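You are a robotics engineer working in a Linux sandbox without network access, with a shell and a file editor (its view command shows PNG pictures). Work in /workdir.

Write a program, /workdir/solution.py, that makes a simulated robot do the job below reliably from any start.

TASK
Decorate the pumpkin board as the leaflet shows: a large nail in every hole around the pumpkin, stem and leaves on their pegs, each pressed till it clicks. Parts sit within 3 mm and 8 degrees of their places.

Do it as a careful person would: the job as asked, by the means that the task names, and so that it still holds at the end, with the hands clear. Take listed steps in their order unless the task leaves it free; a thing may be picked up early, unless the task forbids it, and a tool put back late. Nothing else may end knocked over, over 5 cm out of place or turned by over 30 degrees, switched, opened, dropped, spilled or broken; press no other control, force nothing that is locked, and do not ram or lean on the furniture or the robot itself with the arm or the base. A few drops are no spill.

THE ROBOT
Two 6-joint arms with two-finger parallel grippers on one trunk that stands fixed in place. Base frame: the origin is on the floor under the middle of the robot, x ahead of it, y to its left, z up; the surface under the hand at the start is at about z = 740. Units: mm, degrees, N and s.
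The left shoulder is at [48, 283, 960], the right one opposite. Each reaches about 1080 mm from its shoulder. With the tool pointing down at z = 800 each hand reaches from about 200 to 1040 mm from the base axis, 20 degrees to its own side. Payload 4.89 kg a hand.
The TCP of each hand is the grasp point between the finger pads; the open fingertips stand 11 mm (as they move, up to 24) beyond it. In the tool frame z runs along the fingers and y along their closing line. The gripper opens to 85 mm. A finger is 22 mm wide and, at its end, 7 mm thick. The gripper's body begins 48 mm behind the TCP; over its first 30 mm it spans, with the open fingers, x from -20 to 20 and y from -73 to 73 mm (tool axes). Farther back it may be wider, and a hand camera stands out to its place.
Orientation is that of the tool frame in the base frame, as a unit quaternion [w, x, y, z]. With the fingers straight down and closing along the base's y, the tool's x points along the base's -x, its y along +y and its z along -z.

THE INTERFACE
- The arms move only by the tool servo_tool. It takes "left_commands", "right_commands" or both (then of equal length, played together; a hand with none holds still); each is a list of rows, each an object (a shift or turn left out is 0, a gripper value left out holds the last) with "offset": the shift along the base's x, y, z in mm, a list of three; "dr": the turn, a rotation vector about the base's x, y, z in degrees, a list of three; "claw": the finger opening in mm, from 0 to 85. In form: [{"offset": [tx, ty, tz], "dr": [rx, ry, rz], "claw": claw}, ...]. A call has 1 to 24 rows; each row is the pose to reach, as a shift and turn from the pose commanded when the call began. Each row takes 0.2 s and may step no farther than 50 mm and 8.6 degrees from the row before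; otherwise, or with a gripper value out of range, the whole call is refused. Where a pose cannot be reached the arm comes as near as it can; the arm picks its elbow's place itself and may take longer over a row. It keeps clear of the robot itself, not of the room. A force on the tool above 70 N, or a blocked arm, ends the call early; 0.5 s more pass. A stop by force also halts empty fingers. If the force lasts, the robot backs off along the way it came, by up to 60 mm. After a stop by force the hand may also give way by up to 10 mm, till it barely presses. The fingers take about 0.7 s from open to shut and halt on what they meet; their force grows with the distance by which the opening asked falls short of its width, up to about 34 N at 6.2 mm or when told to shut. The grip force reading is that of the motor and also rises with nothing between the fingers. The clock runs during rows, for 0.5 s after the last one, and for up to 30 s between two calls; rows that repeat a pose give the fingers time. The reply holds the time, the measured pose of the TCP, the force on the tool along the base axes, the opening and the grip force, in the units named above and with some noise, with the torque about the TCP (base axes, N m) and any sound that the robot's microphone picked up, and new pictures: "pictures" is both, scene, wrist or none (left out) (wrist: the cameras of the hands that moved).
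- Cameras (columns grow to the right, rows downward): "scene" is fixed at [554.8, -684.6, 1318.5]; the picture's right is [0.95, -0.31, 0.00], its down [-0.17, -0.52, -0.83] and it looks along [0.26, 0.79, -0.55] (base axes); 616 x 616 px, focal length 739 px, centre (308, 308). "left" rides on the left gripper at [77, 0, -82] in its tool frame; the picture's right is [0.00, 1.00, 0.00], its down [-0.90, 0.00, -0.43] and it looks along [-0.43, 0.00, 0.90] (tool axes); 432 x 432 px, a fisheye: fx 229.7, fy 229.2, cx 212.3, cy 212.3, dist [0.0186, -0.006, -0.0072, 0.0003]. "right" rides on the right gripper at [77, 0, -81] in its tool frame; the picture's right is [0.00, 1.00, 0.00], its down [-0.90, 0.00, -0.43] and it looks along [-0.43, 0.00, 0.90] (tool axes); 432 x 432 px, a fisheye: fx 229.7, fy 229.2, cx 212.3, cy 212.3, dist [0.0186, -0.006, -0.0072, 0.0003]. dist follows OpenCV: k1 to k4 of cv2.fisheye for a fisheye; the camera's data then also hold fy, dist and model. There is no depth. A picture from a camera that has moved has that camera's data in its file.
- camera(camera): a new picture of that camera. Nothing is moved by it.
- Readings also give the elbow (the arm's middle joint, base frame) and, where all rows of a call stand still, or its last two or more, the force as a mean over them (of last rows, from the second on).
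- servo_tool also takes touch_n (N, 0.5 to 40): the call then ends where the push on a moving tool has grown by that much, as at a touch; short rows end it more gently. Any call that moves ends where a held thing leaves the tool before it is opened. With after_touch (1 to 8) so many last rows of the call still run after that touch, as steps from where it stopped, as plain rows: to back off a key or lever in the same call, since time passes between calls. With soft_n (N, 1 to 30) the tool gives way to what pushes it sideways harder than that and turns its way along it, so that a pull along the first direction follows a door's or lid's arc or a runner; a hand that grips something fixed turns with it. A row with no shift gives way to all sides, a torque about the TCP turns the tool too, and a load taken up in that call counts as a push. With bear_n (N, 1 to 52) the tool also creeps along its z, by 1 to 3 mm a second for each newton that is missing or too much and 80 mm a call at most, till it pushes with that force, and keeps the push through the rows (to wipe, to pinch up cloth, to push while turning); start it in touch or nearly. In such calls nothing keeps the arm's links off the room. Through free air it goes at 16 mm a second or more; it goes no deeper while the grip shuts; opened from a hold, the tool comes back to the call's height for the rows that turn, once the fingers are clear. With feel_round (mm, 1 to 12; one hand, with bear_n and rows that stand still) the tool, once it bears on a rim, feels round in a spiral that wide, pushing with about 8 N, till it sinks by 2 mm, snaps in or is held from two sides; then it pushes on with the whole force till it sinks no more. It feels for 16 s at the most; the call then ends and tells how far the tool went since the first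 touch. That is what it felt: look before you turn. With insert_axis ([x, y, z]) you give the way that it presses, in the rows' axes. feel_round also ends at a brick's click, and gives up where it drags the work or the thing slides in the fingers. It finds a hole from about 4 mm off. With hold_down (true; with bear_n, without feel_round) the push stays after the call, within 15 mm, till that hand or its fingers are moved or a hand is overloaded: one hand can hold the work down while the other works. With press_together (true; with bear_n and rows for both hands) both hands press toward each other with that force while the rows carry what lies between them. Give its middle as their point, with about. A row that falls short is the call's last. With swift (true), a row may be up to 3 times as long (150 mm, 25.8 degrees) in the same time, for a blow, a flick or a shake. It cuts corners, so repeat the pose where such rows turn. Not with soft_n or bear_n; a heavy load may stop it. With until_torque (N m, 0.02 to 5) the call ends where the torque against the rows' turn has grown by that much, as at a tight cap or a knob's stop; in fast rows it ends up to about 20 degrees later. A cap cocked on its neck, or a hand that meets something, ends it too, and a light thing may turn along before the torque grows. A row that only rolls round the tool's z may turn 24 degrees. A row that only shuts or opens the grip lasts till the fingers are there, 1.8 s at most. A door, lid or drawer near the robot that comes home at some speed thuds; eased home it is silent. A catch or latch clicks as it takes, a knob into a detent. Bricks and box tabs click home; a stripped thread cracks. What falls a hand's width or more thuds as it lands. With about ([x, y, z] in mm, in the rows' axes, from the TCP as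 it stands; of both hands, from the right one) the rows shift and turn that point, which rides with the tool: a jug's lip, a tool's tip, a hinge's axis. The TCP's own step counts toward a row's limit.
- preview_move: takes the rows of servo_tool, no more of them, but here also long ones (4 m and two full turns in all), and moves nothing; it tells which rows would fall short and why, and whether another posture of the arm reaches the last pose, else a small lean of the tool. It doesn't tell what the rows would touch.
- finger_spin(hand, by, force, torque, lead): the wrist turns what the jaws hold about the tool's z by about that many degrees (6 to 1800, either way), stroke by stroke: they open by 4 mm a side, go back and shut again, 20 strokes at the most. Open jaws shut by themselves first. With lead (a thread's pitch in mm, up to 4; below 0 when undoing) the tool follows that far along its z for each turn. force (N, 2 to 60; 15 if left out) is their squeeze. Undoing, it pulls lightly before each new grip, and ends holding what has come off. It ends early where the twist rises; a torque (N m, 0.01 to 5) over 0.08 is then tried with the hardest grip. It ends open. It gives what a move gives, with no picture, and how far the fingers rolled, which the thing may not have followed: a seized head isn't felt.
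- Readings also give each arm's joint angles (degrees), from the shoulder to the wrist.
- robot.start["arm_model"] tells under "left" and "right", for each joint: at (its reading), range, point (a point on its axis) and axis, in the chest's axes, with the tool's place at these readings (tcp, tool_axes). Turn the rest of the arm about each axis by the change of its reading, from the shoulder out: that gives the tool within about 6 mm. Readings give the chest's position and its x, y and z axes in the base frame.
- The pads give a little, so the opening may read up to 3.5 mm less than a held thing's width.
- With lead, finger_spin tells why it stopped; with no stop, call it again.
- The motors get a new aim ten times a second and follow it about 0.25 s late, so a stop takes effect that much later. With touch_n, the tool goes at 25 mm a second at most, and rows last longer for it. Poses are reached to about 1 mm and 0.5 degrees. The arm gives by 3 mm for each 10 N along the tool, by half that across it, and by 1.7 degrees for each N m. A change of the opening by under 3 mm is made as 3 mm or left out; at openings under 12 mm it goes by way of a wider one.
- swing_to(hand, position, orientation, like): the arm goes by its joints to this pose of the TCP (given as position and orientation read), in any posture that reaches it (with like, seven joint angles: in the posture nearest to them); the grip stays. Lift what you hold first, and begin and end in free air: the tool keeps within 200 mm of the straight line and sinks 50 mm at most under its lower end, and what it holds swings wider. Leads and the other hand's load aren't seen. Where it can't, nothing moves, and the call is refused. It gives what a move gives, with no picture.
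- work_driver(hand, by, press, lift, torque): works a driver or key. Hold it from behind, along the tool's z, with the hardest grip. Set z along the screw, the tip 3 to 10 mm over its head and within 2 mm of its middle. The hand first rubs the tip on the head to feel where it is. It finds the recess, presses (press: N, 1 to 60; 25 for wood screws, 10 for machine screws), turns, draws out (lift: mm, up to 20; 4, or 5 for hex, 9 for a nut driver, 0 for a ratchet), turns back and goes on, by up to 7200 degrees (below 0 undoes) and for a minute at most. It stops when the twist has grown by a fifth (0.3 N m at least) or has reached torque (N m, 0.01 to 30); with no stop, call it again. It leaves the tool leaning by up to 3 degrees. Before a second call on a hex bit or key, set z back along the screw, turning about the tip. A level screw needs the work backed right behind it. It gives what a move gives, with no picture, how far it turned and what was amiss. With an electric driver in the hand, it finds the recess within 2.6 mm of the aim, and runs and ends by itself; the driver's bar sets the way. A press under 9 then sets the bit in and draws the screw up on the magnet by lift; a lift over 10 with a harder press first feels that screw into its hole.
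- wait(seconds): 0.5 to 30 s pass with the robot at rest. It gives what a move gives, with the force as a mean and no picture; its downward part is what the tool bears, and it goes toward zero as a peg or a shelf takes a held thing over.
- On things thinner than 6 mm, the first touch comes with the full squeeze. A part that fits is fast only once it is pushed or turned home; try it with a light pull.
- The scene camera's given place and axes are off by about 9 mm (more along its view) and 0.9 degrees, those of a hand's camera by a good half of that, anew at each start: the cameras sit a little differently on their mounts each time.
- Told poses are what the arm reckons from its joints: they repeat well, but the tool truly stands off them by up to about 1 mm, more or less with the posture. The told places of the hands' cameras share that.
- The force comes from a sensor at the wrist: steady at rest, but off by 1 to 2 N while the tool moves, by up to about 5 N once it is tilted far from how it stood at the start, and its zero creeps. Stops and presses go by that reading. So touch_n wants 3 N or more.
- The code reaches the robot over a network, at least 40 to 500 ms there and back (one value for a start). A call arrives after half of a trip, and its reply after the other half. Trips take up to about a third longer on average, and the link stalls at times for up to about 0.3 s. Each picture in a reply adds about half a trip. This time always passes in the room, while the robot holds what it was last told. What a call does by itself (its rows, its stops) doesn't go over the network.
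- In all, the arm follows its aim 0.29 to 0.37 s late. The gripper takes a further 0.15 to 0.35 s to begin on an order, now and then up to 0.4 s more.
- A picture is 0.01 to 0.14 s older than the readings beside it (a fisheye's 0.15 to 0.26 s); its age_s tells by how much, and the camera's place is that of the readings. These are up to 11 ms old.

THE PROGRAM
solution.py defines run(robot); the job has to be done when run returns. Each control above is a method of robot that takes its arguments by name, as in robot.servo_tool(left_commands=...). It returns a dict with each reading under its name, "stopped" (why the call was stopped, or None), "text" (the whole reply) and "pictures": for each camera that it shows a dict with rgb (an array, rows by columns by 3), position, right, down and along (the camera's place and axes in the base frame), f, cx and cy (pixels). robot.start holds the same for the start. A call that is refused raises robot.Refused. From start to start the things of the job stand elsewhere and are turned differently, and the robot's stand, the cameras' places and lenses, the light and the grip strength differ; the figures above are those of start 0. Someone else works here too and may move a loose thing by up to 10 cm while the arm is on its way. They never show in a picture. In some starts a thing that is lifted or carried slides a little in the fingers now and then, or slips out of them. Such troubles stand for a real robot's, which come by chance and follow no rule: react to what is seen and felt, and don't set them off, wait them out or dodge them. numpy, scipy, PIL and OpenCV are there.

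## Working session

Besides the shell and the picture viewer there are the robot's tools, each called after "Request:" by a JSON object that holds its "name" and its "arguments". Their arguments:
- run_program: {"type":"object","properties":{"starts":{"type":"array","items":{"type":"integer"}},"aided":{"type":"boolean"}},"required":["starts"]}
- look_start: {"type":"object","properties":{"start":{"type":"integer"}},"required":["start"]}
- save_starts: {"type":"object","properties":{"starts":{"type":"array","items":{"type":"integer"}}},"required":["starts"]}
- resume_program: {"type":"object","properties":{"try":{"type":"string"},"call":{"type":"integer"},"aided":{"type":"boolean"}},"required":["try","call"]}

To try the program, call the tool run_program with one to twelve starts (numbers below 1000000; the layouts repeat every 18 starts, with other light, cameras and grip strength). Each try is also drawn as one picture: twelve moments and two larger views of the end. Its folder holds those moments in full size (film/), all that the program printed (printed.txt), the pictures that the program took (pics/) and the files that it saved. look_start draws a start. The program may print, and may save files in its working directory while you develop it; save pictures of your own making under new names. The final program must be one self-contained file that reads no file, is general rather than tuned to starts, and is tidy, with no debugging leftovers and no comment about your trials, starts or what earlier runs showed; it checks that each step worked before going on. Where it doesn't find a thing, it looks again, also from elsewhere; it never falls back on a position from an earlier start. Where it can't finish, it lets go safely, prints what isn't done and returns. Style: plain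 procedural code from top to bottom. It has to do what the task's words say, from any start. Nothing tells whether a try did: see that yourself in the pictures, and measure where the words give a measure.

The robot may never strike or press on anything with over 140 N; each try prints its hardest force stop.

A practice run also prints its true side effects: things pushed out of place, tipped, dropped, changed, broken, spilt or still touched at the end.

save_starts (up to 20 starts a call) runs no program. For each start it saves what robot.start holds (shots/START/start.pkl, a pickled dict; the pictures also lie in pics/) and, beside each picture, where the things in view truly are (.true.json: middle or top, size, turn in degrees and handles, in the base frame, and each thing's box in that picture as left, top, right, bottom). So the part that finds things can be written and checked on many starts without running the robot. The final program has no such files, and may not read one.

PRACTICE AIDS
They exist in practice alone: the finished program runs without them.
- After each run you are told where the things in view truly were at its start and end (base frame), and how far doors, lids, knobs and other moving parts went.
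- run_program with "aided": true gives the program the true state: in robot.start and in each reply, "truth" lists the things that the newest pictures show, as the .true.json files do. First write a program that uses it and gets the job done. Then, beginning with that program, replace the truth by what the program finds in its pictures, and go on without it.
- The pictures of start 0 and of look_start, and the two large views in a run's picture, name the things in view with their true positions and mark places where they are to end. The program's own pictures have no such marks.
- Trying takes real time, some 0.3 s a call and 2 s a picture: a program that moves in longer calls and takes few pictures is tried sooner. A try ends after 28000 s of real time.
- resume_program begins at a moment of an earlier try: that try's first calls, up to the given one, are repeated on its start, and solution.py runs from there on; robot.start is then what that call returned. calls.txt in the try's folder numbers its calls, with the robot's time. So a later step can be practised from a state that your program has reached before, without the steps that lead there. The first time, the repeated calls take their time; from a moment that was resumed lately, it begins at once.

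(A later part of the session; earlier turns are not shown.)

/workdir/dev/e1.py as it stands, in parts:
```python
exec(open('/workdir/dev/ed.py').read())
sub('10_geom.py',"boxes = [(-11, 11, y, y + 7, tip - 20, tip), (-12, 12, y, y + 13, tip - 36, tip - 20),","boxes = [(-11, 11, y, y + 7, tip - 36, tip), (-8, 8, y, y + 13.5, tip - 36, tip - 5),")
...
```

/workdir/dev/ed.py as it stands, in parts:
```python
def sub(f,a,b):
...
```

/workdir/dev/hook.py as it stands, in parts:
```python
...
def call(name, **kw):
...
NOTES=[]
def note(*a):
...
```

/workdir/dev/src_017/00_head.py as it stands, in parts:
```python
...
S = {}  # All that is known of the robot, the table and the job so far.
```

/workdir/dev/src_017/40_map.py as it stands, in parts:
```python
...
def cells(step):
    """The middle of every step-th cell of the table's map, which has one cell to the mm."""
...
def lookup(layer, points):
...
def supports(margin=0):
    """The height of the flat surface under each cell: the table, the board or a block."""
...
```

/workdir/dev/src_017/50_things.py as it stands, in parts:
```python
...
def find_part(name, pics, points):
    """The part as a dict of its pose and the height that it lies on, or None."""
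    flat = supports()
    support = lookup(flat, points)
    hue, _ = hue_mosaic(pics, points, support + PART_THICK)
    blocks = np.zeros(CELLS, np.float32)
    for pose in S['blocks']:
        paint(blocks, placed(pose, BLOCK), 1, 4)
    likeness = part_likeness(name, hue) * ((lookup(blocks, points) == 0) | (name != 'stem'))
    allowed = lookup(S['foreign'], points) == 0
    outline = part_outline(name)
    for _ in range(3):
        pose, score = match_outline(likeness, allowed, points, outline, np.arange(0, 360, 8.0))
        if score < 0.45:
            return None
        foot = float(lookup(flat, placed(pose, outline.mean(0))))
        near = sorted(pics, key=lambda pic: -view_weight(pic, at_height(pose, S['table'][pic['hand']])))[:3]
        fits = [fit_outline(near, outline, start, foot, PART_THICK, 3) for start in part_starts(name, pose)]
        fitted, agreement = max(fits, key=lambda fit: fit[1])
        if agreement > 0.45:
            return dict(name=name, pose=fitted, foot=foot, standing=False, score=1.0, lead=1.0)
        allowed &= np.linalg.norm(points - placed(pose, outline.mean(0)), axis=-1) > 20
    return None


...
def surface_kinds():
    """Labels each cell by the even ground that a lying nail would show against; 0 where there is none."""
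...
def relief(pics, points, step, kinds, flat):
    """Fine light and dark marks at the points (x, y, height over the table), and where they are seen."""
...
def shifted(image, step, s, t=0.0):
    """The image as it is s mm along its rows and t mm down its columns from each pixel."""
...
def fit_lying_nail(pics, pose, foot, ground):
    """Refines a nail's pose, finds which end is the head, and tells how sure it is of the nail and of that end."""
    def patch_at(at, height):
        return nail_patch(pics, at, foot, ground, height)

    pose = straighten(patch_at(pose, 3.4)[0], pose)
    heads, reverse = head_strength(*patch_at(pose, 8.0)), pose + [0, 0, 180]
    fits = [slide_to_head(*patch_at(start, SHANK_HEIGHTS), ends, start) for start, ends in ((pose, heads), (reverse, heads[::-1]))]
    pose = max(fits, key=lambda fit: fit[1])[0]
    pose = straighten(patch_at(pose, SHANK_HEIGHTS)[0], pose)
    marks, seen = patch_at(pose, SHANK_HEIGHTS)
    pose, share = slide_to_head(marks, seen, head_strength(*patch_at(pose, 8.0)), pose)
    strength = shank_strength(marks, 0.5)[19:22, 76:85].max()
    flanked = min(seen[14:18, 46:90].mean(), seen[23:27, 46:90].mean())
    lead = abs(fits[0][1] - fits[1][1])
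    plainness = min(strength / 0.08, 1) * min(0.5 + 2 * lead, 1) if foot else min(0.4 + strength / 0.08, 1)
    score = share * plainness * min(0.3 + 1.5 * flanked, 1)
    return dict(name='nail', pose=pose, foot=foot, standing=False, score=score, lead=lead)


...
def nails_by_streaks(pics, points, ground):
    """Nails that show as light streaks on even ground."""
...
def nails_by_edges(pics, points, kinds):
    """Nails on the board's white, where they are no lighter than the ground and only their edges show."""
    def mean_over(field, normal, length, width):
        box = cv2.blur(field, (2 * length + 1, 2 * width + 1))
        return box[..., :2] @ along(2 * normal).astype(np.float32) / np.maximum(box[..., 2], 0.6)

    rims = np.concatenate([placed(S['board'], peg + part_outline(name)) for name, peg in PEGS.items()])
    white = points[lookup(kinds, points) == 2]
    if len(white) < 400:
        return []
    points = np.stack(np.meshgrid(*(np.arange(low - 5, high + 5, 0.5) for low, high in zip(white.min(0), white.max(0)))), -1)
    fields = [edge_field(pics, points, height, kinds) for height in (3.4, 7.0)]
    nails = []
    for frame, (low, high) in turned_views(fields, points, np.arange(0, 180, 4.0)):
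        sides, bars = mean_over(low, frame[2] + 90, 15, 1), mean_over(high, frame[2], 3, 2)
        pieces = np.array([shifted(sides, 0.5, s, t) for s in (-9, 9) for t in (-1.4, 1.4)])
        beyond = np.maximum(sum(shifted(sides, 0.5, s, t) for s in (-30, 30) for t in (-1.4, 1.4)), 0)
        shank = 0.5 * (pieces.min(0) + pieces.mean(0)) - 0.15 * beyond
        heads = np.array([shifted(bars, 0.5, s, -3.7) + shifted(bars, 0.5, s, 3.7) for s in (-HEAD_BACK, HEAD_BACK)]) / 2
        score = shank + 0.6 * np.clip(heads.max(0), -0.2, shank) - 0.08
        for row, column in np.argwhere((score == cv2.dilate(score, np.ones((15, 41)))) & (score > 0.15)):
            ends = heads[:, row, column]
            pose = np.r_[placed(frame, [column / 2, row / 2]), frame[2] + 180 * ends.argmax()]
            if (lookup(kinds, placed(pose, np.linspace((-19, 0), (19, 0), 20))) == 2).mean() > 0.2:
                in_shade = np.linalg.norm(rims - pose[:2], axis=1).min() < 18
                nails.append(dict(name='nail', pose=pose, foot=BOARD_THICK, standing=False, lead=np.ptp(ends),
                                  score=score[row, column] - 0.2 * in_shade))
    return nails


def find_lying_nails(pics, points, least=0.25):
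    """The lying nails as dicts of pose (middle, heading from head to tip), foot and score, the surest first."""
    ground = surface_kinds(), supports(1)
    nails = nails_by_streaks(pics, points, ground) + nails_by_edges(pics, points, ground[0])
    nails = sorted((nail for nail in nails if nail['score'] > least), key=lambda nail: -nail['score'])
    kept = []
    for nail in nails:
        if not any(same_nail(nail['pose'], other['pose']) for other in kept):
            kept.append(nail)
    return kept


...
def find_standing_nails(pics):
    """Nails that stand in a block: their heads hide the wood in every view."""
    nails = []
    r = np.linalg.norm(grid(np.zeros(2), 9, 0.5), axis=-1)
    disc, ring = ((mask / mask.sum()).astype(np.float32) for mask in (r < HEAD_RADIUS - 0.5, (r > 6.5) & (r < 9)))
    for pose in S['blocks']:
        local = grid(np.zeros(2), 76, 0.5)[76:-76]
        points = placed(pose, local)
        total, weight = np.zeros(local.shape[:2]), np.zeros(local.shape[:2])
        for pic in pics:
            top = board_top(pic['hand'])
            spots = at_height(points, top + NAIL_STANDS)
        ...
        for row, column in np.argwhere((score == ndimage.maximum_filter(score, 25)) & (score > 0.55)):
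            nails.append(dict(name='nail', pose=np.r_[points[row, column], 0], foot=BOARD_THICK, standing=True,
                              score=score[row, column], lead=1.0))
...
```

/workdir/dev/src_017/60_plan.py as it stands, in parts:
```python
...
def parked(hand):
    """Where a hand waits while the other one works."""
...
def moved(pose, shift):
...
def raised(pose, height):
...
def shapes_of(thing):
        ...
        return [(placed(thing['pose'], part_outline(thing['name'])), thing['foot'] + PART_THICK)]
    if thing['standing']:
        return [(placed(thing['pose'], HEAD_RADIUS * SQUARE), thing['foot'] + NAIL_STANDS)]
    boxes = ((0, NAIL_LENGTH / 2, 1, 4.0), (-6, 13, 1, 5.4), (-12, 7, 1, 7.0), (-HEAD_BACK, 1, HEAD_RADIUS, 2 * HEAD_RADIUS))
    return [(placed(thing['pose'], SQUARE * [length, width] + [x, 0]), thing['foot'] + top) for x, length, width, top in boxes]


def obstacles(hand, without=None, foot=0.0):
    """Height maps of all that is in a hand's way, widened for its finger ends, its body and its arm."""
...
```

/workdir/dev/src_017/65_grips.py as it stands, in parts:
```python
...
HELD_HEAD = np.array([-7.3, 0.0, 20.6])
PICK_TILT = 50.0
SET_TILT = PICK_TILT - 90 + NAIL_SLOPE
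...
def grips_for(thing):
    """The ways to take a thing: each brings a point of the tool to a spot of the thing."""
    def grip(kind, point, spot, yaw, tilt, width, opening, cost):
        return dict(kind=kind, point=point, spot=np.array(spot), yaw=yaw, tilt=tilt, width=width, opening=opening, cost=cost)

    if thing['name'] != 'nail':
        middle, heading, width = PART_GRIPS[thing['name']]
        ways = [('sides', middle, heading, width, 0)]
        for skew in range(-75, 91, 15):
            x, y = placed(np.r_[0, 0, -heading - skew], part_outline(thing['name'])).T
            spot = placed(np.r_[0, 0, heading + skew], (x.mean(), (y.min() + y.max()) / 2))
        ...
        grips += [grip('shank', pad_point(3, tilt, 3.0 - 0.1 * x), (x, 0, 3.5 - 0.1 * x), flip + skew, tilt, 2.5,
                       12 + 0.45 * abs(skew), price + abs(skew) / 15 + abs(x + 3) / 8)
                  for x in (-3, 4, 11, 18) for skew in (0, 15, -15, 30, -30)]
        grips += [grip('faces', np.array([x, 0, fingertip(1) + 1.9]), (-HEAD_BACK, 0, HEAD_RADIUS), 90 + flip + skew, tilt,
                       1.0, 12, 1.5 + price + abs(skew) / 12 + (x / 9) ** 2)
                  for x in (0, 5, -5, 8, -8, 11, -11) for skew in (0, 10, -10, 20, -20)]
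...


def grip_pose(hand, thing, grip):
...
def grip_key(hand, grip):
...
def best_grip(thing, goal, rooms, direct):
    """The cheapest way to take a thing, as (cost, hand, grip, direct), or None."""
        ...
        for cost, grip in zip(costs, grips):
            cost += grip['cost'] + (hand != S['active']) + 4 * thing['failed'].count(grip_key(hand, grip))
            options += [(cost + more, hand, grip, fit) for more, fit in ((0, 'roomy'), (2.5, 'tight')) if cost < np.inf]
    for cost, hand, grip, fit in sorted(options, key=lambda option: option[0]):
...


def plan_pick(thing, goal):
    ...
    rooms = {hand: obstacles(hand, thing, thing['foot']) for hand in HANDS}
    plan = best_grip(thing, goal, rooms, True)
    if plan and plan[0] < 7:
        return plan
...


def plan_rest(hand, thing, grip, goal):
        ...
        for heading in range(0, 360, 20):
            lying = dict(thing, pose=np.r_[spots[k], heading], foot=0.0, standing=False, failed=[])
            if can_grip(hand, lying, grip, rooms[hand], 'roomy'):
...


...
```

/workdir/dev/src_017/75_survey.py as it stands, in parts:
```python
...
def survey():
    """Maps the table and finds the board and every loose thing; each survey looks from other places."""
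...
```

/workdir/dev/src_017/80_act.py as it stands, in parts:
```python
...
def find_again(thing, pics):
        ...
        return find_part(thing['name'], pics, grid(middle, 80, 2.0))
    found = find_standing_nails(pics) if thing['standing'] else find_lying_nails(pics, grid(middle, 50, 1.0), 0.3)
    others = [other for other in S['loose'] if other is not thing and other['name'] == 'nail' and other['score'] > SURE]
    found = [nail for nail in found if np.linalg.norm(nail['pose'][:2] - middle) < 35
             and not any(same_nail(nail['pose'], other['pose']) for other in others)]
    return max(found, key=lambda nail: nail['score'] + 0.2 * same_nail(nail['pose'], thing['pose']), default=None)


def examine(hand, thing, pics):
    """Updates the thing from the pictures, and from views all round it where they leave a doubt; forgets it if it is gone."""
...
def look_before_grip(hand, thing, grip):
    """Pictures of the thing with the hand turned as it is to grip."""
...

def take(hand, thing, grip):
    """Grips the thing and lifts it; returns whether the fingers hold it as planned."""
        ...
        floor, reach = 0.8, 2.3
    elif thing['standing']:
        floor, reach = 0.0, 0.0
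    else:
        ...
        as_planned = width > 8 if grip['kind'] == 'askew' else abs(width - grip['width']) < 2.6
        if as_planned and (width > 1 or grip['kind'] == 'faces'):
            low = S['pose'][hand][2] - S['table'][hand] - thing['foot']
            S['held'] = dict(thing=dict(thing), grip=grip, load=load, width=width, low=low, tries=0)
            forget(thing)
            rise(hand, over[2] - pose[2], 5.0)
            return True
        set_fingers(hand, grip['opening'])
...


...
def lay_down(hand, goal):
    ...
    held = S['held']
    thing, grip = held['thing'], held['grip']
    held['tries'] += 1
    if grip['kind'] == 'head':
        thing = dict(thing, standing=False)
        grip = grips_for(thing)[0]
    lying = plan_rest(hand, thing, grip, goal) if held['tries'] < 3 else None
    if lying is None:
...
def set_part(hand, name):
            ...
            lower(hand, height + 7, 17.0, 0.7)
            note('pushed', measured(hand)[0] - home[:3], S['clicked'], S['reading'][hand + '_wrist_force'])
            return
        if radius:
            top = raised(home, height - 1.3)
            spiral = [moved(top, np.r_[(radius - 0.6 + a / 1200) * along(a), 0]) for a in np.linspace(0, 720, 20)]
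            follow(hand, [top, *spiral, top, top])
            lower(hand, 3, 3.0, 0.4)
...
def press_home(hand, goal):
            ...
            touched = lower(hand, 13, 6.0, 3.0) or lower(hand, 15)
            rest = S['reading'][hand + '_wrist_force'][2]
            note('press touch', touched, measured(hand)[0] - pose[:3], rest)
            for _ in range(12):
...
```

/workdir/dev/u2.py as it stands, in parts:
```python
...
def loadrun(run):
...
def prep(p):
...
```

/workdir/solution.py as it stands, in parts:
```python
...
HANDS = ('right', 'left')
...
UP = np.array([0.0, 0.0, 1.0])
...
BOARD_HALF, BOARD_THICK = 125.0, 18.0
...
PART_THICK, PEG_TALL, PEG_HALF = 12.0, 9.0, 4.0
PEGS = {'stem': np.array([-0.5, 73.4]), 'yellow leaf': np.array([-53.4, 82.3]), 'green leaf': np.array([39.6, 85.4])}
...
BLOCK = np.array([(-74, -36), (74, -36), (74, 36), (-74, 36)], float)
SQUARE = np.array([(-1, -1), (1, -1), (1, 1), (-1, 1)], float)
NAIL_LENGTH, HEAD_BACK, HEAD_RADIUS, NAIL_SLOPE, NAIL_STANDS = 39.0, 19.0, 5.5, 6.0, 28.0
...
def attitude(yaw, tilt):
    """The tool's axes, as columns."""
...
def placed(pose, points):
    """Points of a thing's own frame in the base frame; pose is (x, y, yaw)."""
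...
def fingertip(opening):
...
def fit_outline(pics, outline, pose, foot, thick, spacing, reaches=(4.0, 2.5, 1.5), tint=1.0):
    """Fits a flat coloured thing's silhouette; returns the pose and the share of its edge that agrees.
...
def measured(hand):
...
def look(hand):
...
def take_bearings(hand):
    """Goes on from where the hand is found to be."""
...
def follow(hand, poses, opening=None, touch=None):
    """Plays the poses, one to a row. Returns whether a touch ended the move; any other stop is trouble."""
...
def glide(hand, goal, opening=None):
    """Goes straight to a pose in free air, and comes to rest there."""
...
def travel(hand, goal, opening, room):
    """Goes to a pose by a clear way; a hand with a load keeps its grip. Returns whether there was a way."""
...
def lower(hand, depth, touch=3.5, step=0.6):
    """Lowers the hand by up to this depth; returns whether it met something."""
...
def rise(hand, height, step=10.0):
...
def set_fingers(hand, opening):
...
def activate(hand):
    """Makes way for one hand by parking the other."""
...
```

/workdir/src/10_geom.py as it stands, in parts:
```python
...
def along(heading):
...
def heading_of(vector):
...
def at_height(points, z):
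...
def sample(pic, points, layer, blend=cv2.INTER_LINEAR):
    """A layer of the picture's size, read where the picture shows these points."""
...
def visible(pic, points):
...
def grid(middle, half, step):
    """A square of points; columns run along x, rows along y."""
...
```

```bash
cd /workdir; cat > dev/g5.py <<'E'
exec(open('/workdir/dev/u2.py').read())
def upright_strength(pics, spot, foot):
    """How clearly most views show a thin upright streak over the spot."""
    strengths = []
    for pic in sorted(pics, key=lambda pic: np.linalg.norm(pic['place'] - at_height(spot, S['table'][pic['hand']])))[:8]:
        sight = spot - pic['place'][:2]
        across = spot + np.arange(-5, 5.1, 0.5)[:, None] * along(heading_of(sight) + 90)
        plane = np.array([at_height(across, S['table'][pic['hand']] + foot + height) for height in range(16, 36)])
        if np.linalg.norm(sight) > 30 and visible(pic, plane).all():
            level = np.log(sample(pic, plane, pic['grey']) + 25).reshape(4, 5, -1).mean(1)
            sides = np.array([level[:, 7:14] - level[:, :7], level[:, 7:14] - level[:, 14:]])
            strengths.append(np.median(np.maximum(sides.min(0), -sides.max(0)), 0).max())
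    return (np.percentile(strengths, 35) if len(strengths) > 1 else 0.0), len(strengths)
def upended(pics, points, ground):
    marks = relief(pics, at_height(points, lookup(ground[1], points) + 1), 1.0, *ground)[0]
    down, right = np.gradient(marks)
    rims = np.sort([shifted(c * right + s * down, 1.0, 5.3 * c, 5.3 * s) for c, s in along(np.arange(0, 360, 22.5)).astype(np.float32)], 0)
    score = np.maximum(rims[2:8].mean(0), -rims[-8:-2].mean(0))
    out=[]
    for r,c in np.argwhere((score==cv2.dilate(score,np.ones((9,9))))&(score>0.015)):
        u,n=upright_strength(pics,points[r,c],float(lookup(ground[1],points[r,c])))
        out.append((round(float(u),3),n,round(float(score[r,c]),3), points[r,c].tolist()))
    return len(out),sorted(out,reverse=True)[:3]
for run in sys.argv[1:]:
    L=loadrun(run); groups=[]
    for p in L:
        k='search' if 'search_around' in p['tag'] else 'survey' if ('survey' in p['tag'] or 'calibrate' in p['tag']) else None
        if k and groups and groups[-1][0]==k and p['n']-groups[-1][1][-1]['n']<(14 if k=='survey' else 6) and (k=='survey' or len(groups[-1][1])<5): groups[-1][1].append(p)
        elif k: groups.append((k,[p]))
    for k,g in groups:
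        if len(g)<3: continue
        pics=[prep(p) for p in g]
        if S['blocks'] is None or S['loose'] is None: continue
        spot=np.mean([q['place'][:2] for q in pics],0).round()
        t=time.time()
        n,o=upended(pics,grid(spot,160,1.0) if k=='search' else cells(1)[360:1400, 100:900],(surface_kinds(),supports(1)))
        if o and o[0][0]>0.015: print(run,k,g[0]['n'],len(g),n,o,round(time.time()-t,1),flush=True)
E
(python3 dev/g5.py 017_start41 017_start25 016_start19 016_start20 016_start22 016_start30 > /tmp/a.txt 2>&1 &  python3 dev/g5.py 017_start48 017_start27 017_start28 016_start23 016_start33 > /tmp/b.txt 2>&1; wait); cat /tmp/a.txt /tmp/b.txt | cut -c1-190
```

```text
017_start41 survey 4 53 49 [(0.03, 3, 0.015, [984.0, 228.0]), (0.021, 7, 0.025, [924.0, -63.0]), (0.01, 5, 0.019, [781.0, -242.0])] 6.1
017_start41 search 189 5 14 [(0.127, 2, 0.016, [695.0, 147.0]), (0.041, 2, 0.053, [579.0, -87.0]), (0.002, 3, 0.018, [712.0, 21.0])] 0.2
017_start41 search 249 5 11 [(0.131, 2, 0.015, [694.0, 147.0]), (0.035, 2, 0.048, [579.0, -87.0]), (0.003, 3, 0.027, [714.0, 21.0])] 0.2
017_start41 search 307 5 8 [(0.044, 2, 0.045, [579.0, -87.0]), (0.0, 1, 0.05, [693.0, 156.0]), (-0.005, 4, 0.019, [751.0, -139.0])] 0.2
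017_start41 survey 319 134 41 [(0.37, 3, 0.041, [580.0, -88.0]), (0.172, 2, 0.017, [703.0, 157.0]), (0.159, 3, 0.019, [837.0, 228.0])] 11.1
017_start41 search 787 5 24 [(0.212, 2, 0.017, [984.0, 65.0]), (0.102, 3, 0.015, [984.0, 29.0]), (0.087, 3, 0.018, [984.0, 14.0])] 0.2
017_start41 search 1072 5 2 [(0.143, 5, 0.061, [570.0, 54.0]), (0.0, 1, 0.019, [664.0, 26.0])] 0.1
017_start41 search 1082 5 4 [(0.093, 4, 0.068, [570.0, 54.0]), (0.004, 3, 0.048, [612.0, -182.0]), (0.0, 0, 0.015, [664.0, 26.0])] 0.2
017_start41 search 1114 5 7 [(0.13, 5, 0.049, [674.0, -208.0]), (0.056, 3, 0.108, [625.0, -262.0]), (0.01, 3, 0.033, [612.0, -184.0])] 0.2
017_start41 search 1124 5 16 [(0.143, 2, 0.064, [674.0, -208.0]), (0.003, 4, 0.02, [767.0, -147.0]), (0.0, 3, 0.021, [736.0, -146.0])] 0.2
017_start41 search 1306 5 2 [(0.205, 4, 0.073, [570.0, 54.0]), (0.0, 0, 0.015, [692.0, 146.0])] 0.2
017_start41 search 1316 5 12 [(0.124, 2, 0.071, [570.0, 54.0]), (0.014, 2, 0.016, [700.0, -27.0]), (0.0, 2, 0.021, [554.0, 186.0])] 0.2
017_start41 search 1659 5 3 [(0.16, 2, 0.022, [684.0, -288.0]), (0.094, 3, 0.094, [674.0, -208.0]), (0.0, 1, 0.016, [713.0, -150.0])] 0.2
017_start41 survey 2074 67 28 [(0.23, 2, 0.102, [673.0, -208.0]), (0.093, 2, 0.023, [839.0, 249.0]), (0.007, 3, 0.022, [839.0, 230.0])] 6.4
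017_start41 survey 2720 67 31 [(0.231, 2, 0.096, [674.0, -208.0]), (0.03, 3, 0.03, [822.0, 120.0]), (0.011, 3, 0.023, [838.0, 244.0])] 6.7
017_start25 survey 4 53 116 [(0.079, 6, 0.021, [984.0, -21.0]), (0.049, 5, 0.027, [702.0, -120.0]), (0.044, 6, 0.065, [898.0, -160.0])] 6.7
016_start19 survey 4 53 77 [(0.052, 5, 0.016, [984.0, -177.0]), (0.048, 4, 0.015, [984.0, 127.0]), (0.046, 5, 0.015, [917.0, 87.0])] 5.8
016_start20 survey 4 53 76 [(0.228, 2, 0.029, [610.0, -31.0]), (0.08, 3, 0.051, [552.0, -147.0]), (0.041, 4, 0.017, [984.0, 227.0])] 6.8
016_start22 survey 4 53 51 [(0.031, 3, 0.032, [666.0, -119.0]), (0.023, 5, 0.032, [838.0, 254.0]), (0.02, 5, 0.024, [922.0, -180.0])] 6.5
016_start22 search 294 5 12 [(0.129, 3, 0.044, [583.0, 81.0]), (0.049, 3, 0.025, [662.0, 126.0]), (0.023, 2, 0.019, [577.0, 71.0])] 0.2
016_start22 search 411 5 5 [(0.05, 3, 0.019, [708.0, -234.0]), (0.024, 4, 0.036, [669.0, -182.0]), (0.006, 4, 0.04, [621.0, -224.0])] 0.2
016_start22 search 624 5 10 [(0.072, 2, 0.026, [760.0, -31.0]), (0.0, 1, 0.016, [920.0, -5.0]), (0.0, 1, 0.016, [710.0, -136.0])] 0.2
016_start30 survey 4 53 71 [(0.044, 5, 0.015, [951.0, 110.0]), (0.033, 3, 0.035, [525.0, 10.0]), (0.032, 4, 0.017, [984.0, 227.0])] 7.2
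016_start30 survey 226 67 53 [(0.127, 2, 0.028, [921.0, 253.0]), (0.118, 2, 0.024, [939.0, 95.0]), (0.089, 3, 0.016, [984.0, 156.0])] 7.0
016_start30 search 456 5 9 [(0.074, 4, 0.035, [523.0, 9.0]), (0.047, 4, 0.033, [524.0, 2.0]), (0.003, 3, 0.051, [629.0, 32.0])] 0.2
016_start30 search 466 5 22 [(0.222, 3, 0.034, [941.0, 108.0]), (0.186, 2, 0.019, [984.0, 206.0]), (0.167, 2, 0.016, [984.0, 199.0])] 0.2
016_start30 search 1262 5 23 [(0.179, 2, 0.022, [984.0, 201.0]), (0.167, 2, 0.022, [984.0, 209.0]), (0.15, 2, 0.022, [984.0, 217.0])] 0.2
016_start30 search 1380 5 25 [(0.202, 2, 0.02, [984.0, 202.0]), (0.197, 2, 0.021, [984.0, 208.0]), (0.169, 2, 0.016, [984.0, 187.0])] 0.2
016_start30 search 1458 5 26 [(0.18, 2, 0.021, [984.0, 207.0]), (0.175, 2, 0.018, [984.0, 200.0]), (0.164, 3, 0.016, [939.0, -37.0])] 0.2
016_start30 survey 1484 67 35 [(0.189, 3, 0.015, [939.0, 81.0]), (0.127, 2, 0.038, [750.0, -288.0]), (0.085, 2, 0.018, [939.0, 135.0])] 7.0
016_start30 search 1683 5 21 [(0.19, 2, 0.019, [984.0, 202.0]), (0.188, 3, 0.017, [939.0, -36.0]), (0.183, 2, 0.018, [984.0, 210.0])] 0.2
016_start30 search 1829 5 22 [(0.204, 2, 0.021, [984.0, 206.0]), (0.182, 2, 0.017, [984.0, 198.0]), (0.144, 2, 0.023, [984.0, 217.0])] 0.2
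016_start30 survey 1873 67 41 [(0.256, 3, 0.02, [939.0, -83.0]), (0.254, 2, 0.015, [938.0, 124.0]), (0.108, 2, 0.035, [750.0, -288.0])] 6.7
016_start30 search 2028 5 16 [(0.019, 2, 0.024, [930.0, 160.0]), (0.018, 2, 0.027, [842.0, 135.0]), (0.007, 3, 0.036, [950.0, 298.0])] 0.2
016_start30 search 2207 5 17 [(0.071, 3, 0.015, [939.0, -24.0]), (0.067, 3, 0.019, [939.0, -36.0]), (0.004, 2, 0.018, [883.0, 238.0])] 0.2
017_start48 survey 4 53 73 [(0.023, 4, 0.02, [839.0, 250.0]), (0.02, 3, 0.021, [525.0, 12.0]), (0.019, 4, 0.017, [839.0, 235.0])] 6.2
017_start48 search 155 5 15 [(0.044, 2, 0.042, [972.0, 110.0]), (0.021, 2, 0.016, [940.0, 80.0]), (0.003, 2, 0.018, [818.0, -130.0])] 0.2
017_start48 survey 180 140 39 [(0.128, 2, 0.026, [551.0, -250.0]), (0.09, 4, 0.017, [939.0, 119.0]), (0.061, 4, 0.016, [695.0, 192.0])] 12.7
017_start48 search 588 5 18 [(0.095, 2, 0.018, [598.0, 13.0]), (0.017, 4, 0.025, [605.0, -119.0]), (0.012, 4, 0.017, [631.0, -61.0])] 0.2
017_start48 search 769 5 3 [(0.023, 3, 0.016, [567.0, 148.0]), (-0.002, 5, 0.018, [519.0, -1.0]), (-0.012, 4, 0.023, [522.0, 10.0])] 0.2
017_start48 search 779 5 4 [(0.021, 5, 0.029, [652.0, 229.0]), (0.0, 1, 0.025, [833.0, 305.0]), (0.0, 1, 0.015, [791.0, 363.0])] 0.2
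017_start48 search 1317 5 11 [(0.032, 2, 0.034, [478.0, 68.0]), (0.006, 2, 0.026, [489.0, 60.0]), (0.004, 2, 0.017, [481.0, 61.0])] 0.2
017_start48 survey 1664 61 31 [(0.351, 3, 0.024, [939.0, 110.0]), (0.347, 3, 0.015, [939.0, 96.0]), (0.322, 3, 0.021, [939.0, 118.0])] 5.9
017_start48 search 1899 5 33 [(0.152, 3, 0.021, [939.0, 124.0]), (0.115, 3, 0.02, [939.0, 113.0]), (0.103, 3, 0.021, [939.0, 100.0])] 0.3
017_start48 search 2014 5 32 [(0.185, 3, 0.018, [939.0, 113.0]), (0.163, 3, 0.02, [939.0, 107.0]), (0.135, 3, 0.02, [939.0, 100.0])] 0.2
017_start48 survey 2118 61 29 [(0.166, 3, 0.019, [939.0, 110.0]), (0.151, 3, 0.015, [939.0, 102.0]), (0.111, 3, 0.017, [939.0, 148.0])] 6.4
017_start48 search 2357 5 36 [(0.164, 3, 0.018, [939.0, 111.0]), (0.163, 3, 0.018, [939.0, 120.0]), (0.055, 2, 0.022, [939.0, 35.0])] 0.2
017_start48 survey 2451 61 30 [(0.393, 4, 0.015, [939.0, 76.0]), (0.191, 3, 0.016, [939.0, 105.0]), (0.178, 3, 0.015, [939.0, 96.0])] 6.5
017_start48 search 2690 5 42 [(0.201, 3, 0.02, [939.0, 113.0]), (0.193, 3, 0.02, [939.0, 106.0]), (0.176, 3, 0.018, [939.0, 122.0])] 0.2
017_start27 survey 4 53 104 [(0.033, 5, 0.025, [837.0, 262.0]), (0.029, 5, 0.024, [900.0, -217.0]), (0.021, 5, 0.017, [838.0, 212.0])] 5.7
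017_start27 search 617 5 4 [(0.031, 4, 0.033, [582.0, 209.0]), (0.005, 5, 0.034, [592.0, 236.0]), (-0.009, 5, 0.027, [568.0, 208.0])] 0.2
017_start27 survey 918 67 73 [(0.11, 2, 0.018, [943.0, 54.0]), (0.079, 2, 0.016, [943.0, 67.0]), (0.067, 2, 0.019, [938.0, 44.0])] 6.9
017_start27 search 1187 5 3 [(0.032, 2, 0.018, [693.0, -138.0]), (0.0, 1, 0.039, [728.0, -128.0]), (0.0, 1, 0.015, [724.0, -137.0])] 0.2
017_start27 search 1197 5 14 [(0.051, 2, 0.024, [989.0, -178.0]), (0.009, 3, 0.02, [983.0, -96.0]), (-0.003, 4, 0.019, [983.0, -112.0])] 0.2
017_start27 search 1308 5 25 [(0.027, 2, 0.024, [866.0, 111.0]), (0.016, 3, 0.039, [745.0, 131.0]), (0.004, 4, 0.016, [768.0, 25.0])] 0.2
017_start27 search 1381 5 34 [(0.138, 2, 0.016, [939.0, 121.0]), (0.133, 2, 0.021, [939.0, 112.0]), (0.12, 2, 0.026, [837.0, 227.0])] 0.2
017_start27 search 1465 5 3 [(0.033, 2, 0.02, [693.0, -138.0]), (0.0, 1, 0.04, [725.0, -123.0]), (0.0, 1, 0.037, [708.0, -128.0])] 0.2
017_start27 search 1475 5 21 [(0.072, 2, 0.022, [983.0, -55.0]), (0.064, 2, 0.019, [983.0, -67.0]), (0.027, 3, 0.02, [983.0, -111.0])] 0.2
017_start27 survey 1535 67 71 [(0.239, 3, 0.022, [939.0, 82.0]), (0.149, 2, 0.018, [939.0, 89.0]), (0.048, 2, 0.017, [943.0, 74.0])] 7.1
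017_start27 search 1731 5 15 [(0.02, 3, 0.033, [708.0, -129.0]), (0.006, 3, 0.063, [775.0, -44.0]), (0.006, 2, 0.051, [693.0, -139.0])] 0.2
017_start28 survey 4 53 35 [(0.083, 3, 0.024, [638.0, -33.0]), (0.066, 5, 0.038, [833.0, -159.0]), (0.022, 5, 0.039, [910.0, -216.0])] 6.6
017_start28 search 432 5 10 [(0.039, 2, 0.033, [594.0, 126.0]), (0.009, 3, 0.022, [583.0, 27.0]), (0.0, 1, 0.021, [826.0, 192.0])] 0.2
017_start28 search 566 5 13 [(0.019, 4, 0.019, [843.0, -196.0]), (0.009, 4, 0.017, [826.0, -202.0]), (0.005, 4, 0.017, [836.0, -151.0])] 0.2
016_start23 survey 4 53 54 [(0.027, 3, 0.016, [984.0, 156.0]), (0.021, 5, 0.028, [776.0, -237.0]), (0.017, 5, 0.028, [838.0, 254.0])] 6.6
016_start23 search 203 5 8 [(0.017, 4, 0.029, [512.0, -266.0]), (0.013, 4, 0.035, [498.0, -220.0]), (0.005, 3, 0.024, [609.0, -185.0])] 0.2
016_start23 search 746 5 11 [(0.028, 3, 0.077, [623.0, -261.0]), (0.009, 4, 0.027, [610.0, -181.0]), (0.007, 2, 0.028, [711.0, -149.0])] 0.2
016_start33 survey 4 53 67 [(0.017, 3, 0.015, [570.0, -159.0]), (0.01, 5, 0.037, [919.0, -283.0]), (0.009, 5, 0.027, [962.0, -223.0])] 6.9
```

```bash
cd /workdir; cat > dev/e2.py <<'E'
exec(open('/workdir/dev/ed.py').read())
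# ---- finding
sub('50_things.py','''    """The part as a dict of its pose and the height that it lies on, or None."""''','''    """The part as a dict of its pose, the height that it lies on and whether it leans on something; or None."""''')
sub('50_things.py','''        fits = [fit_outline(near, outline, start, foot, PART_THICK, 3) for start in part_starts(name, pose)]
        fitted, agreement = max(fits, key=lambda fit: fit[1])
        if agreement > 0.45:
            return dict(name=name, pose=fitted, foot=foot, standing=False, score=1.0, lead=1.0)
''','''        fits = [(*fit_outline(near, outline, start, foot + lift, PART_THICK, 3), lift)
                for start in part_starts(name, pose) for lift in (0, 5)]
        fitted, agreement, lift = max(fits, key=lambda fit: fit[1])
        if agreement > 0.45 or agreement > 0.3 and score > 0.7:
            return dict(name=name, pose=fitted, foot=foot, stance='lying', leaning=lift > 0 or agreement < 0.7, score=1.0, lead=1.0)
''')
sub('50_things.py',"standing=False, score=score, lead=lead)","stance='lying', score=score, lead=lead)")
sub('50_things.py',"standing=False, lead=np.ptp(ends),","stance='lying', lead=np.ptp(ends),")
sub('50_things.py',"foot=BOARD_THICK, standing=True,","foot=BOARD_THICK, stance='standing',")
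sub('50_things.py','''def find_lying_nails(pics, points, least=0.25):
    """The lying nails as dicts of pose (middle, heading from head to tip), foot and score, the surest first."""
    ground = surface_kinds(), supports(1)
    nails = nails_by_streaks(pics, points, ground) + nails_by_edges(pics, points, ground[0])
''','''def upright_strength(pics, spot, foot):
    """How clearly most near views show a thin upright streak over the spot."""
    strengths = []
    for pic in sorted(pics, key=lambda pic: np.linalg.norm(pic['place'] - at_height(spot, S['table'][pic['hand']])))[:8]:
        sight = spot - pic['place'][:2]
        across = spot + np.arange(-5, 5.1, 0.5)[:, None] * along(heading_of(sight) + 90)
        plane = np.array([at_height(across, S['table'][pic['hand']] + foot + height) for height in range(16, 36)])
        if np.linalg.norm(sight) > 25 and visible(pic, plane).all():
            level = np.log(sample(pic, plane, pic['grey']) + 25).reshape(4, 5, -1).mean(1)
            sides = np.array([level[:, 7:14] - level[:, :7], level[:, 7:14] - level[:, 14:]])
            strengths.append(np.median(np.maximum(sides.min(0), -sides.max(0)), 0).max())
    return np.percentile(strengths, 35) if len(strengths) > 1 else 0.0


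def nails_on_their_heads(pics, points, ground):
    """Nails that have fallen and stand tip up: a disc on the ground, with a streak over it."""
    down, right = np.gradient(relief(pics, at_height(points, lookup(ground[1], points) + 1), 1.0, *ground)[0])
    rims = np.sort([shifted(c * right + s * down, 1.0, 5.3 * c, 5.3 * s) for c, s in along(np.arange(0, 360, 22.5)).tolist()], 0)
    discs = np.maximum(rims[2:8].mean(0), -rims[-8:-2].mean(0)) / 0.08
    nails = []
    for row, column in np.argwhere((discs == cv2.dilate(discs, np.ones((9, 9)))) & (discs > 0.35)):
        spot = points[row, column]
        foot = float(lookup(ground[1], spot))
        score = min(discs[row, column], upright_strength(pics, spot, foot) / 0.14, 0.9)
        nails.append(dict(name='nail', pose=np.r_[spot, 0], foot=foot, stance='upended', score=score, lead=1.0))
    return nails


def find_loose_nails(pics, points, least=0.25):
    """The loose nails as dicts of pose (middle, heading from head to tip), foot, stance and score, the surest first."""
    ground = surface_kinds(), supports(1)
    nails = (nails_by_streaks(pics, points, ground) + nails_by_edges(pics, points, ground[0])
             + nails_on_their_heads(pics, points, ground))
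''')
sub('75_survey.py','find_lying_nails','find_loose_nails')
# ---- planning
sub('60_plan.py','''    if thing['standing']:
        return [(placed(thing['pose'], HEAD_RADIUS * SQUARE), thing['foot'] + NAIL_STANDS)]
''','''    if thing['stance'] != 'lying':
        top = NAIL_STANDS if thing['stance'] == 'standing' else NAIL_LENGTH + 1
        return [(placed(thing['pose'], HEAD_RADIUS * SQUARE), thing['foot'] + top)]
''')
sub('65_grips.py','''    """The ways to take a thing: each brings a point of the tool to a spot of the thing."""
    def grip(kind, point, spot, yaw, tilt, width, opening, cost):
        return dict(kind=kind, point=point, spot=np.array(spot), yaw=yaw, tilt=tilt, width=width, opening=opening, cost=cost)

''','''    """The ways to take a thing: each brings a point of the tool to a spot of the thing.

    For an upright nail, laid tells how spot, yaw and tilt change when it is laid down.
    """
    def grip(kind, point, spot, yaw, tilt, width, opening, cost, **laid):
        return dict(kind=kind, point=point, spot=spot, yaw=yaw, tilt=tilt, width=width, opening=opening, cost=cost, **laid)

    head = (-HEAD_BACK, 0, HEAD_RADIUS)
''')
sub('65_grips.py','''    if thing['standing']:
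        return [grip('head', HELD_HEAD, (0, 0, NAIL_STANDS - 1), yaw, SET_TILT, 10.4, 20, 0) for yaw in range(0, 360, 15)]
    grips = [grip('head', HELD_HEAD, (-HEAD_BACK, 0, HEAD_RADIUS), 180, PICK_TILT, 10.4, opening, cost)
             for opening, cost in ((20, 0), (16, 1))]
''','''    if thing['stance'] == 'standing':
        return [grip('head', HELD_HEAD, (0, 0, NAIL_STANDS - 1), yaw, SET_TILT, 10.4, 20, 0,
                     laid=dict(spot=head, yaw=180, tilt=PICK_TILT)) for yaw in range(0, 360, 15)]
    if thing['stance'] == 'upended':
        return [grip('stalk', (0, 0, fingertip(3) - 5) - height * UP @ attitude(0, tilt), (0, 0, 0), yaw, tilt, 2.5, 14,
                     height / 20 + abs(tilt + 15) / 20, laid=dict(spot=head, yaw=0, tilt=tilt + 50))
                for yaw in range(0, 360, 15) for tilt in (-30, -15, 0) for height in (24, 35)]
    grips = [grip('head', HELD_HEAD, head, 180, PICK_TILT, 10.4, opening, cost) for opening, cost in ((20, 0), (16, 1))]
''')
sub('65_grips.py','''                       12 + 0.45 * abs(skew), price + abs(skew) / 15 + abs(x + 3) / 8)
                  for x in (-3, 4, 11, 18) for skew in (0, 15, -15, 30, -30)]
        grips += [grip('faces', np.array([x, 0, fingertip(1) + 1.9]), (-HEAD_BACK, 0, HEAD_RADIUS), 90 + flip + skew, tilt,
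''','''                       opening + 0.45 * abs(skew), price + abs(skew) / 15 + abs(x + 3) / 8 + (12 - opening) / 4)
                  for x in (-3, 4, 11, 18) for skew in (0, 15, -15, 30, -30) for opening in (12, 8)]
        grips += [grip('faces', np.array([x, 0, fingertip(1) + 1.9]), head, 90 + flip + skew, tilt,
''')
sub('65_grips.py','''            cost += grip['cost'] + (hand != S['active']) + 4 * thing['failed'].count(grip_key(hand, grip))
''','''            cost += grip['cost'] + (hand != S['active']) + 3 * thing['failed'].count(grip_key(hand, grip))
            cost += 1.5 * sum(key[1] == grip['kind'] for key in thing['failed'])
''')
sub('65_grips.py','''    plan = best_grip(thing, goal, rooms, True)
    if plan and plan[0] < 7:''','''    plan = None if thing.get('leaning') else best_grip(thing, goal, rooms, True)
    if plan and plan[0] < 7:''')
sub('65_grips.py',"foot=0.0, standing=False, failed=[])","foot=0.0, stance='lying', leaning=False, failed=[])")
# ---- acting
sub('80_act.py','''    found = find_standing_nails(pics) if thing['standing'] else find_lying_nails(pics, grid(middle, 50, 1.0), 0.3)
''','''    found = find_standing_nails(pics) if thing['stance'] == 'standing' else find_loose_nails(pics, grid(middle, 50, 1.0), 0.3)
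''')
sub('80_act.py','''    found = [nail for nail in found if np.linalg.norm(nail['pose'][:2] - middle) < 35
''','''    found = [nail for nail in found if nail['stance'] == thing['stance'] and np.linalg.norm(nail['pose'][:2] - middle) < 35
''')
sub('80_act.py',"    elif thing['standing']:\n","    elif thing['stance'] != 'lying':\n")
sub('80_act.py','''    thing, grip = held['thing'], held['grip']
    held['tries'] += 1
    if grip['kind'] == 'head':
        thing = dict(thing, standing=False)
        grip = grips_for(thing)[0]
''','''    thing, grip = held['thing'], dict(held['grip'], **held['grip'].get('laid', {}))
    held['tries'] += 1
''')
sub('80_act.py','''            note('pushed', measured(hand)[0] - home[:3], S['clicked'], S['reading'][hand + '_wrist_force'])
            return
''','''            note('pushed', measured(hand)[0] - home[:3], S['clicked'], S['reading'][hand + '_wrist_force'])
            if S['clicked'] or S['pose'][hand][2] - home[2] < 3:
                return
            S['set'].remove(name)
            break
''')
sub('80_act.py','''            rest = S['reading'][hand + '_wrist_force'][2]
''','''            touched &= goal not in PEGS or S['pose'][hand][2] - pose[2] < PEG_TALL - 3
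            rest = S['reading'][hand + '_wrist_force'][2]
''')
sub('80_act.py','''def take(hand, thing, grip):''','''def draw_out(hand, nail):
    """Rocks the held nail out of its block; returns whether the block has stayed on the table."""
    start, block = S['pose'][hand], min(S['blocks'], key=lambda pose: np.linalg.norm(pose[:2] - nail['pose'][:2]))
    strokes = [moved(start, np.r_[1.5 * along(170 * k), 0.45 * k]) for k in range(32)]
    follow(hand, np.r_[np.repeat(strokes, 3, 0), [raised(start, 16)] * 3])
    pose, agreement = fit_outline([look(hand)], BLOCK, block, 0, BOARD_THICK, 4, (6.0, 3.0, 2.0))
    note('block', pose - block, agreement)
    if agreement > 0.6 and np.abs(pose - block).max() < 5:
        return True
    lower(hand, 16, 5.0, 1.0)
    return False


def take(hand, thing, grip):''')
sub('80_act.py','''        if as_planned and (width > 1 or grip['kind'] == 'faces'):
            low = S['pose'][hand][2] - S['table'][hand] - thing['foot']
''','''        low = S['pose'][hand][2] - S['table'][hand] - thing['foot']
        if as_planned and (width > 1 or grip['kind'] == 'faces') and (thing['stance'] != 'standing' or draw_out(hand, thing)):
''')
sub('80_act.py',"            rise(hand, over[2] - pose[2], 5.0)\n            return True","            rise(hand, over[2] - S['pose'][hand][2], 5.0)\n            return True")
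E
python3 dev/e2.py; grep -n "standing" src/*.py | cut -c1-140
cat > dev/tail_pull.py <<'E'
def run(robot):
    S.update(robot=robot, reading=robot.start, clicked=False, told={}, pose={}, active=None, held=None, loose=[], search=[],
             set=[], done=[], calibrated=[], surveys=[], mount={hand: np.zeros(6) for hand in HANDS},
             table={hand: 740.0 for hand in HANDS}, **{'table hue': {}})
    for hand in HANDS: take_bearings(hand)
    for hand in HANDS: glide(hand, parked(hand))
    survey()
    nail=[t for t in S['loose'] if t['stance']=='standing'][0]
    hand='left'; activate(hand)
    block=min(S['blocks'], key=lambda pose: np.linalg.norm(pose[:2] - nail['pose'][:2]))
    def fz():
        r=call('wait',seconds=2.0); return r[hand+'_wrist_force']
    trials=[(0,0,0),(0,0,1),(0,2,0),(0,2,1),(60,0,0),(60,0,1),(60,-2,0),(60,-2,1),(-60,1,0),(-60,1,1),(-30,0,2)]
    for yaw,off,mode in trials:
        grip=[g for g in grips_for(nail) if g['yaw']==yaw%360][0]
        if not examine(hand,nail,look_before_grip(hand,nail,grip)): break
        room,pose=obstacles(hand,nail,nail['foot']),grip_pose(hand,nail,grip)
        pose=moved(pose,np.r_[off*along(yaw+90),0])
        over=raised(pose,30)
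        if not travel(hand,over,20,room): note('no way'); continue
        f0=fz(); lower(hand,30,6.0,3.0); w=set_fingers(hand,0); start=S['pose'][hand]
        b0,a0=fit_outline([look(hand)], BLOCK, block, 0, BOARD_THICK, 4, (6.0, 3.0, 2.0)); f1=fz()
        if mode==0: rise(hand,9,3.0)
        else:
            n=20 if mode==1 else 32
            strokes = [moved(start, np.r_[1.5 * along(170 * k), 0.45 * k]) for k in range(n)]
            follow(hand, np.r_[np.repeat(strokes, 3, 0), [raised(start, 9 if mode==1 else 16)] * 3])
        f2=fz(); b1,a1=fit_outline([look(hand)], BLOCK, b0, 0, BOARD_THICK, 4, (6.0, 3.0, 2.0))
        note('TRIAL',yaw,off,mode,'w',w,'f',f0,f1,f2,'b0',b0-block,a0,'b1',b1-b0,a1); print(NOTES[-1])
        if mode==2: rise(hand,20); look(hand); break
        lower(hand,S['pose'][hand][2]-start[2],6.0,1.0); note('back',S['pose'][hand][2]-start[2]); set_fingers(hand,20); rise(hand,30)
        block[:]=b0
E
cat src/[0-8]*.py dev/hook.py dev/tail_pull.py dev/tail.py > solution.py; python3 -m py_compile solution.py
```

```text
src/50_things.py:347:def find_standing_nails(pics):
src/50_things.py:367:            nails.append(dict(name='nail', pose=np.r_[points[row, column], 0], foot=BOARD_THICK, stance='standing',
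src/60_plan.py:91:        top = NAIL_STANDS if thing['stance'] == 'standing' else NAIL_LENGTH + 1
src/65_grips.py:42:    if thing['stance'] == 'standing':
src/75_survey.py:159:    S['loose'] += [dict(nail, failed=[]) for nail in find_standing_nails(pics)]
src/80_act.py:17:    found = find_standing_nails(pics) if thing['stance'] == 'standing' else find_loose_nails(pics, grid(middle, 50, 1.0), 0
src/80_act.py:95:        if as_planned and (width > 1 or grip['kind'] == 'faces') and (thing['stance'] != 'standing' or draw_out(hand, thing
```

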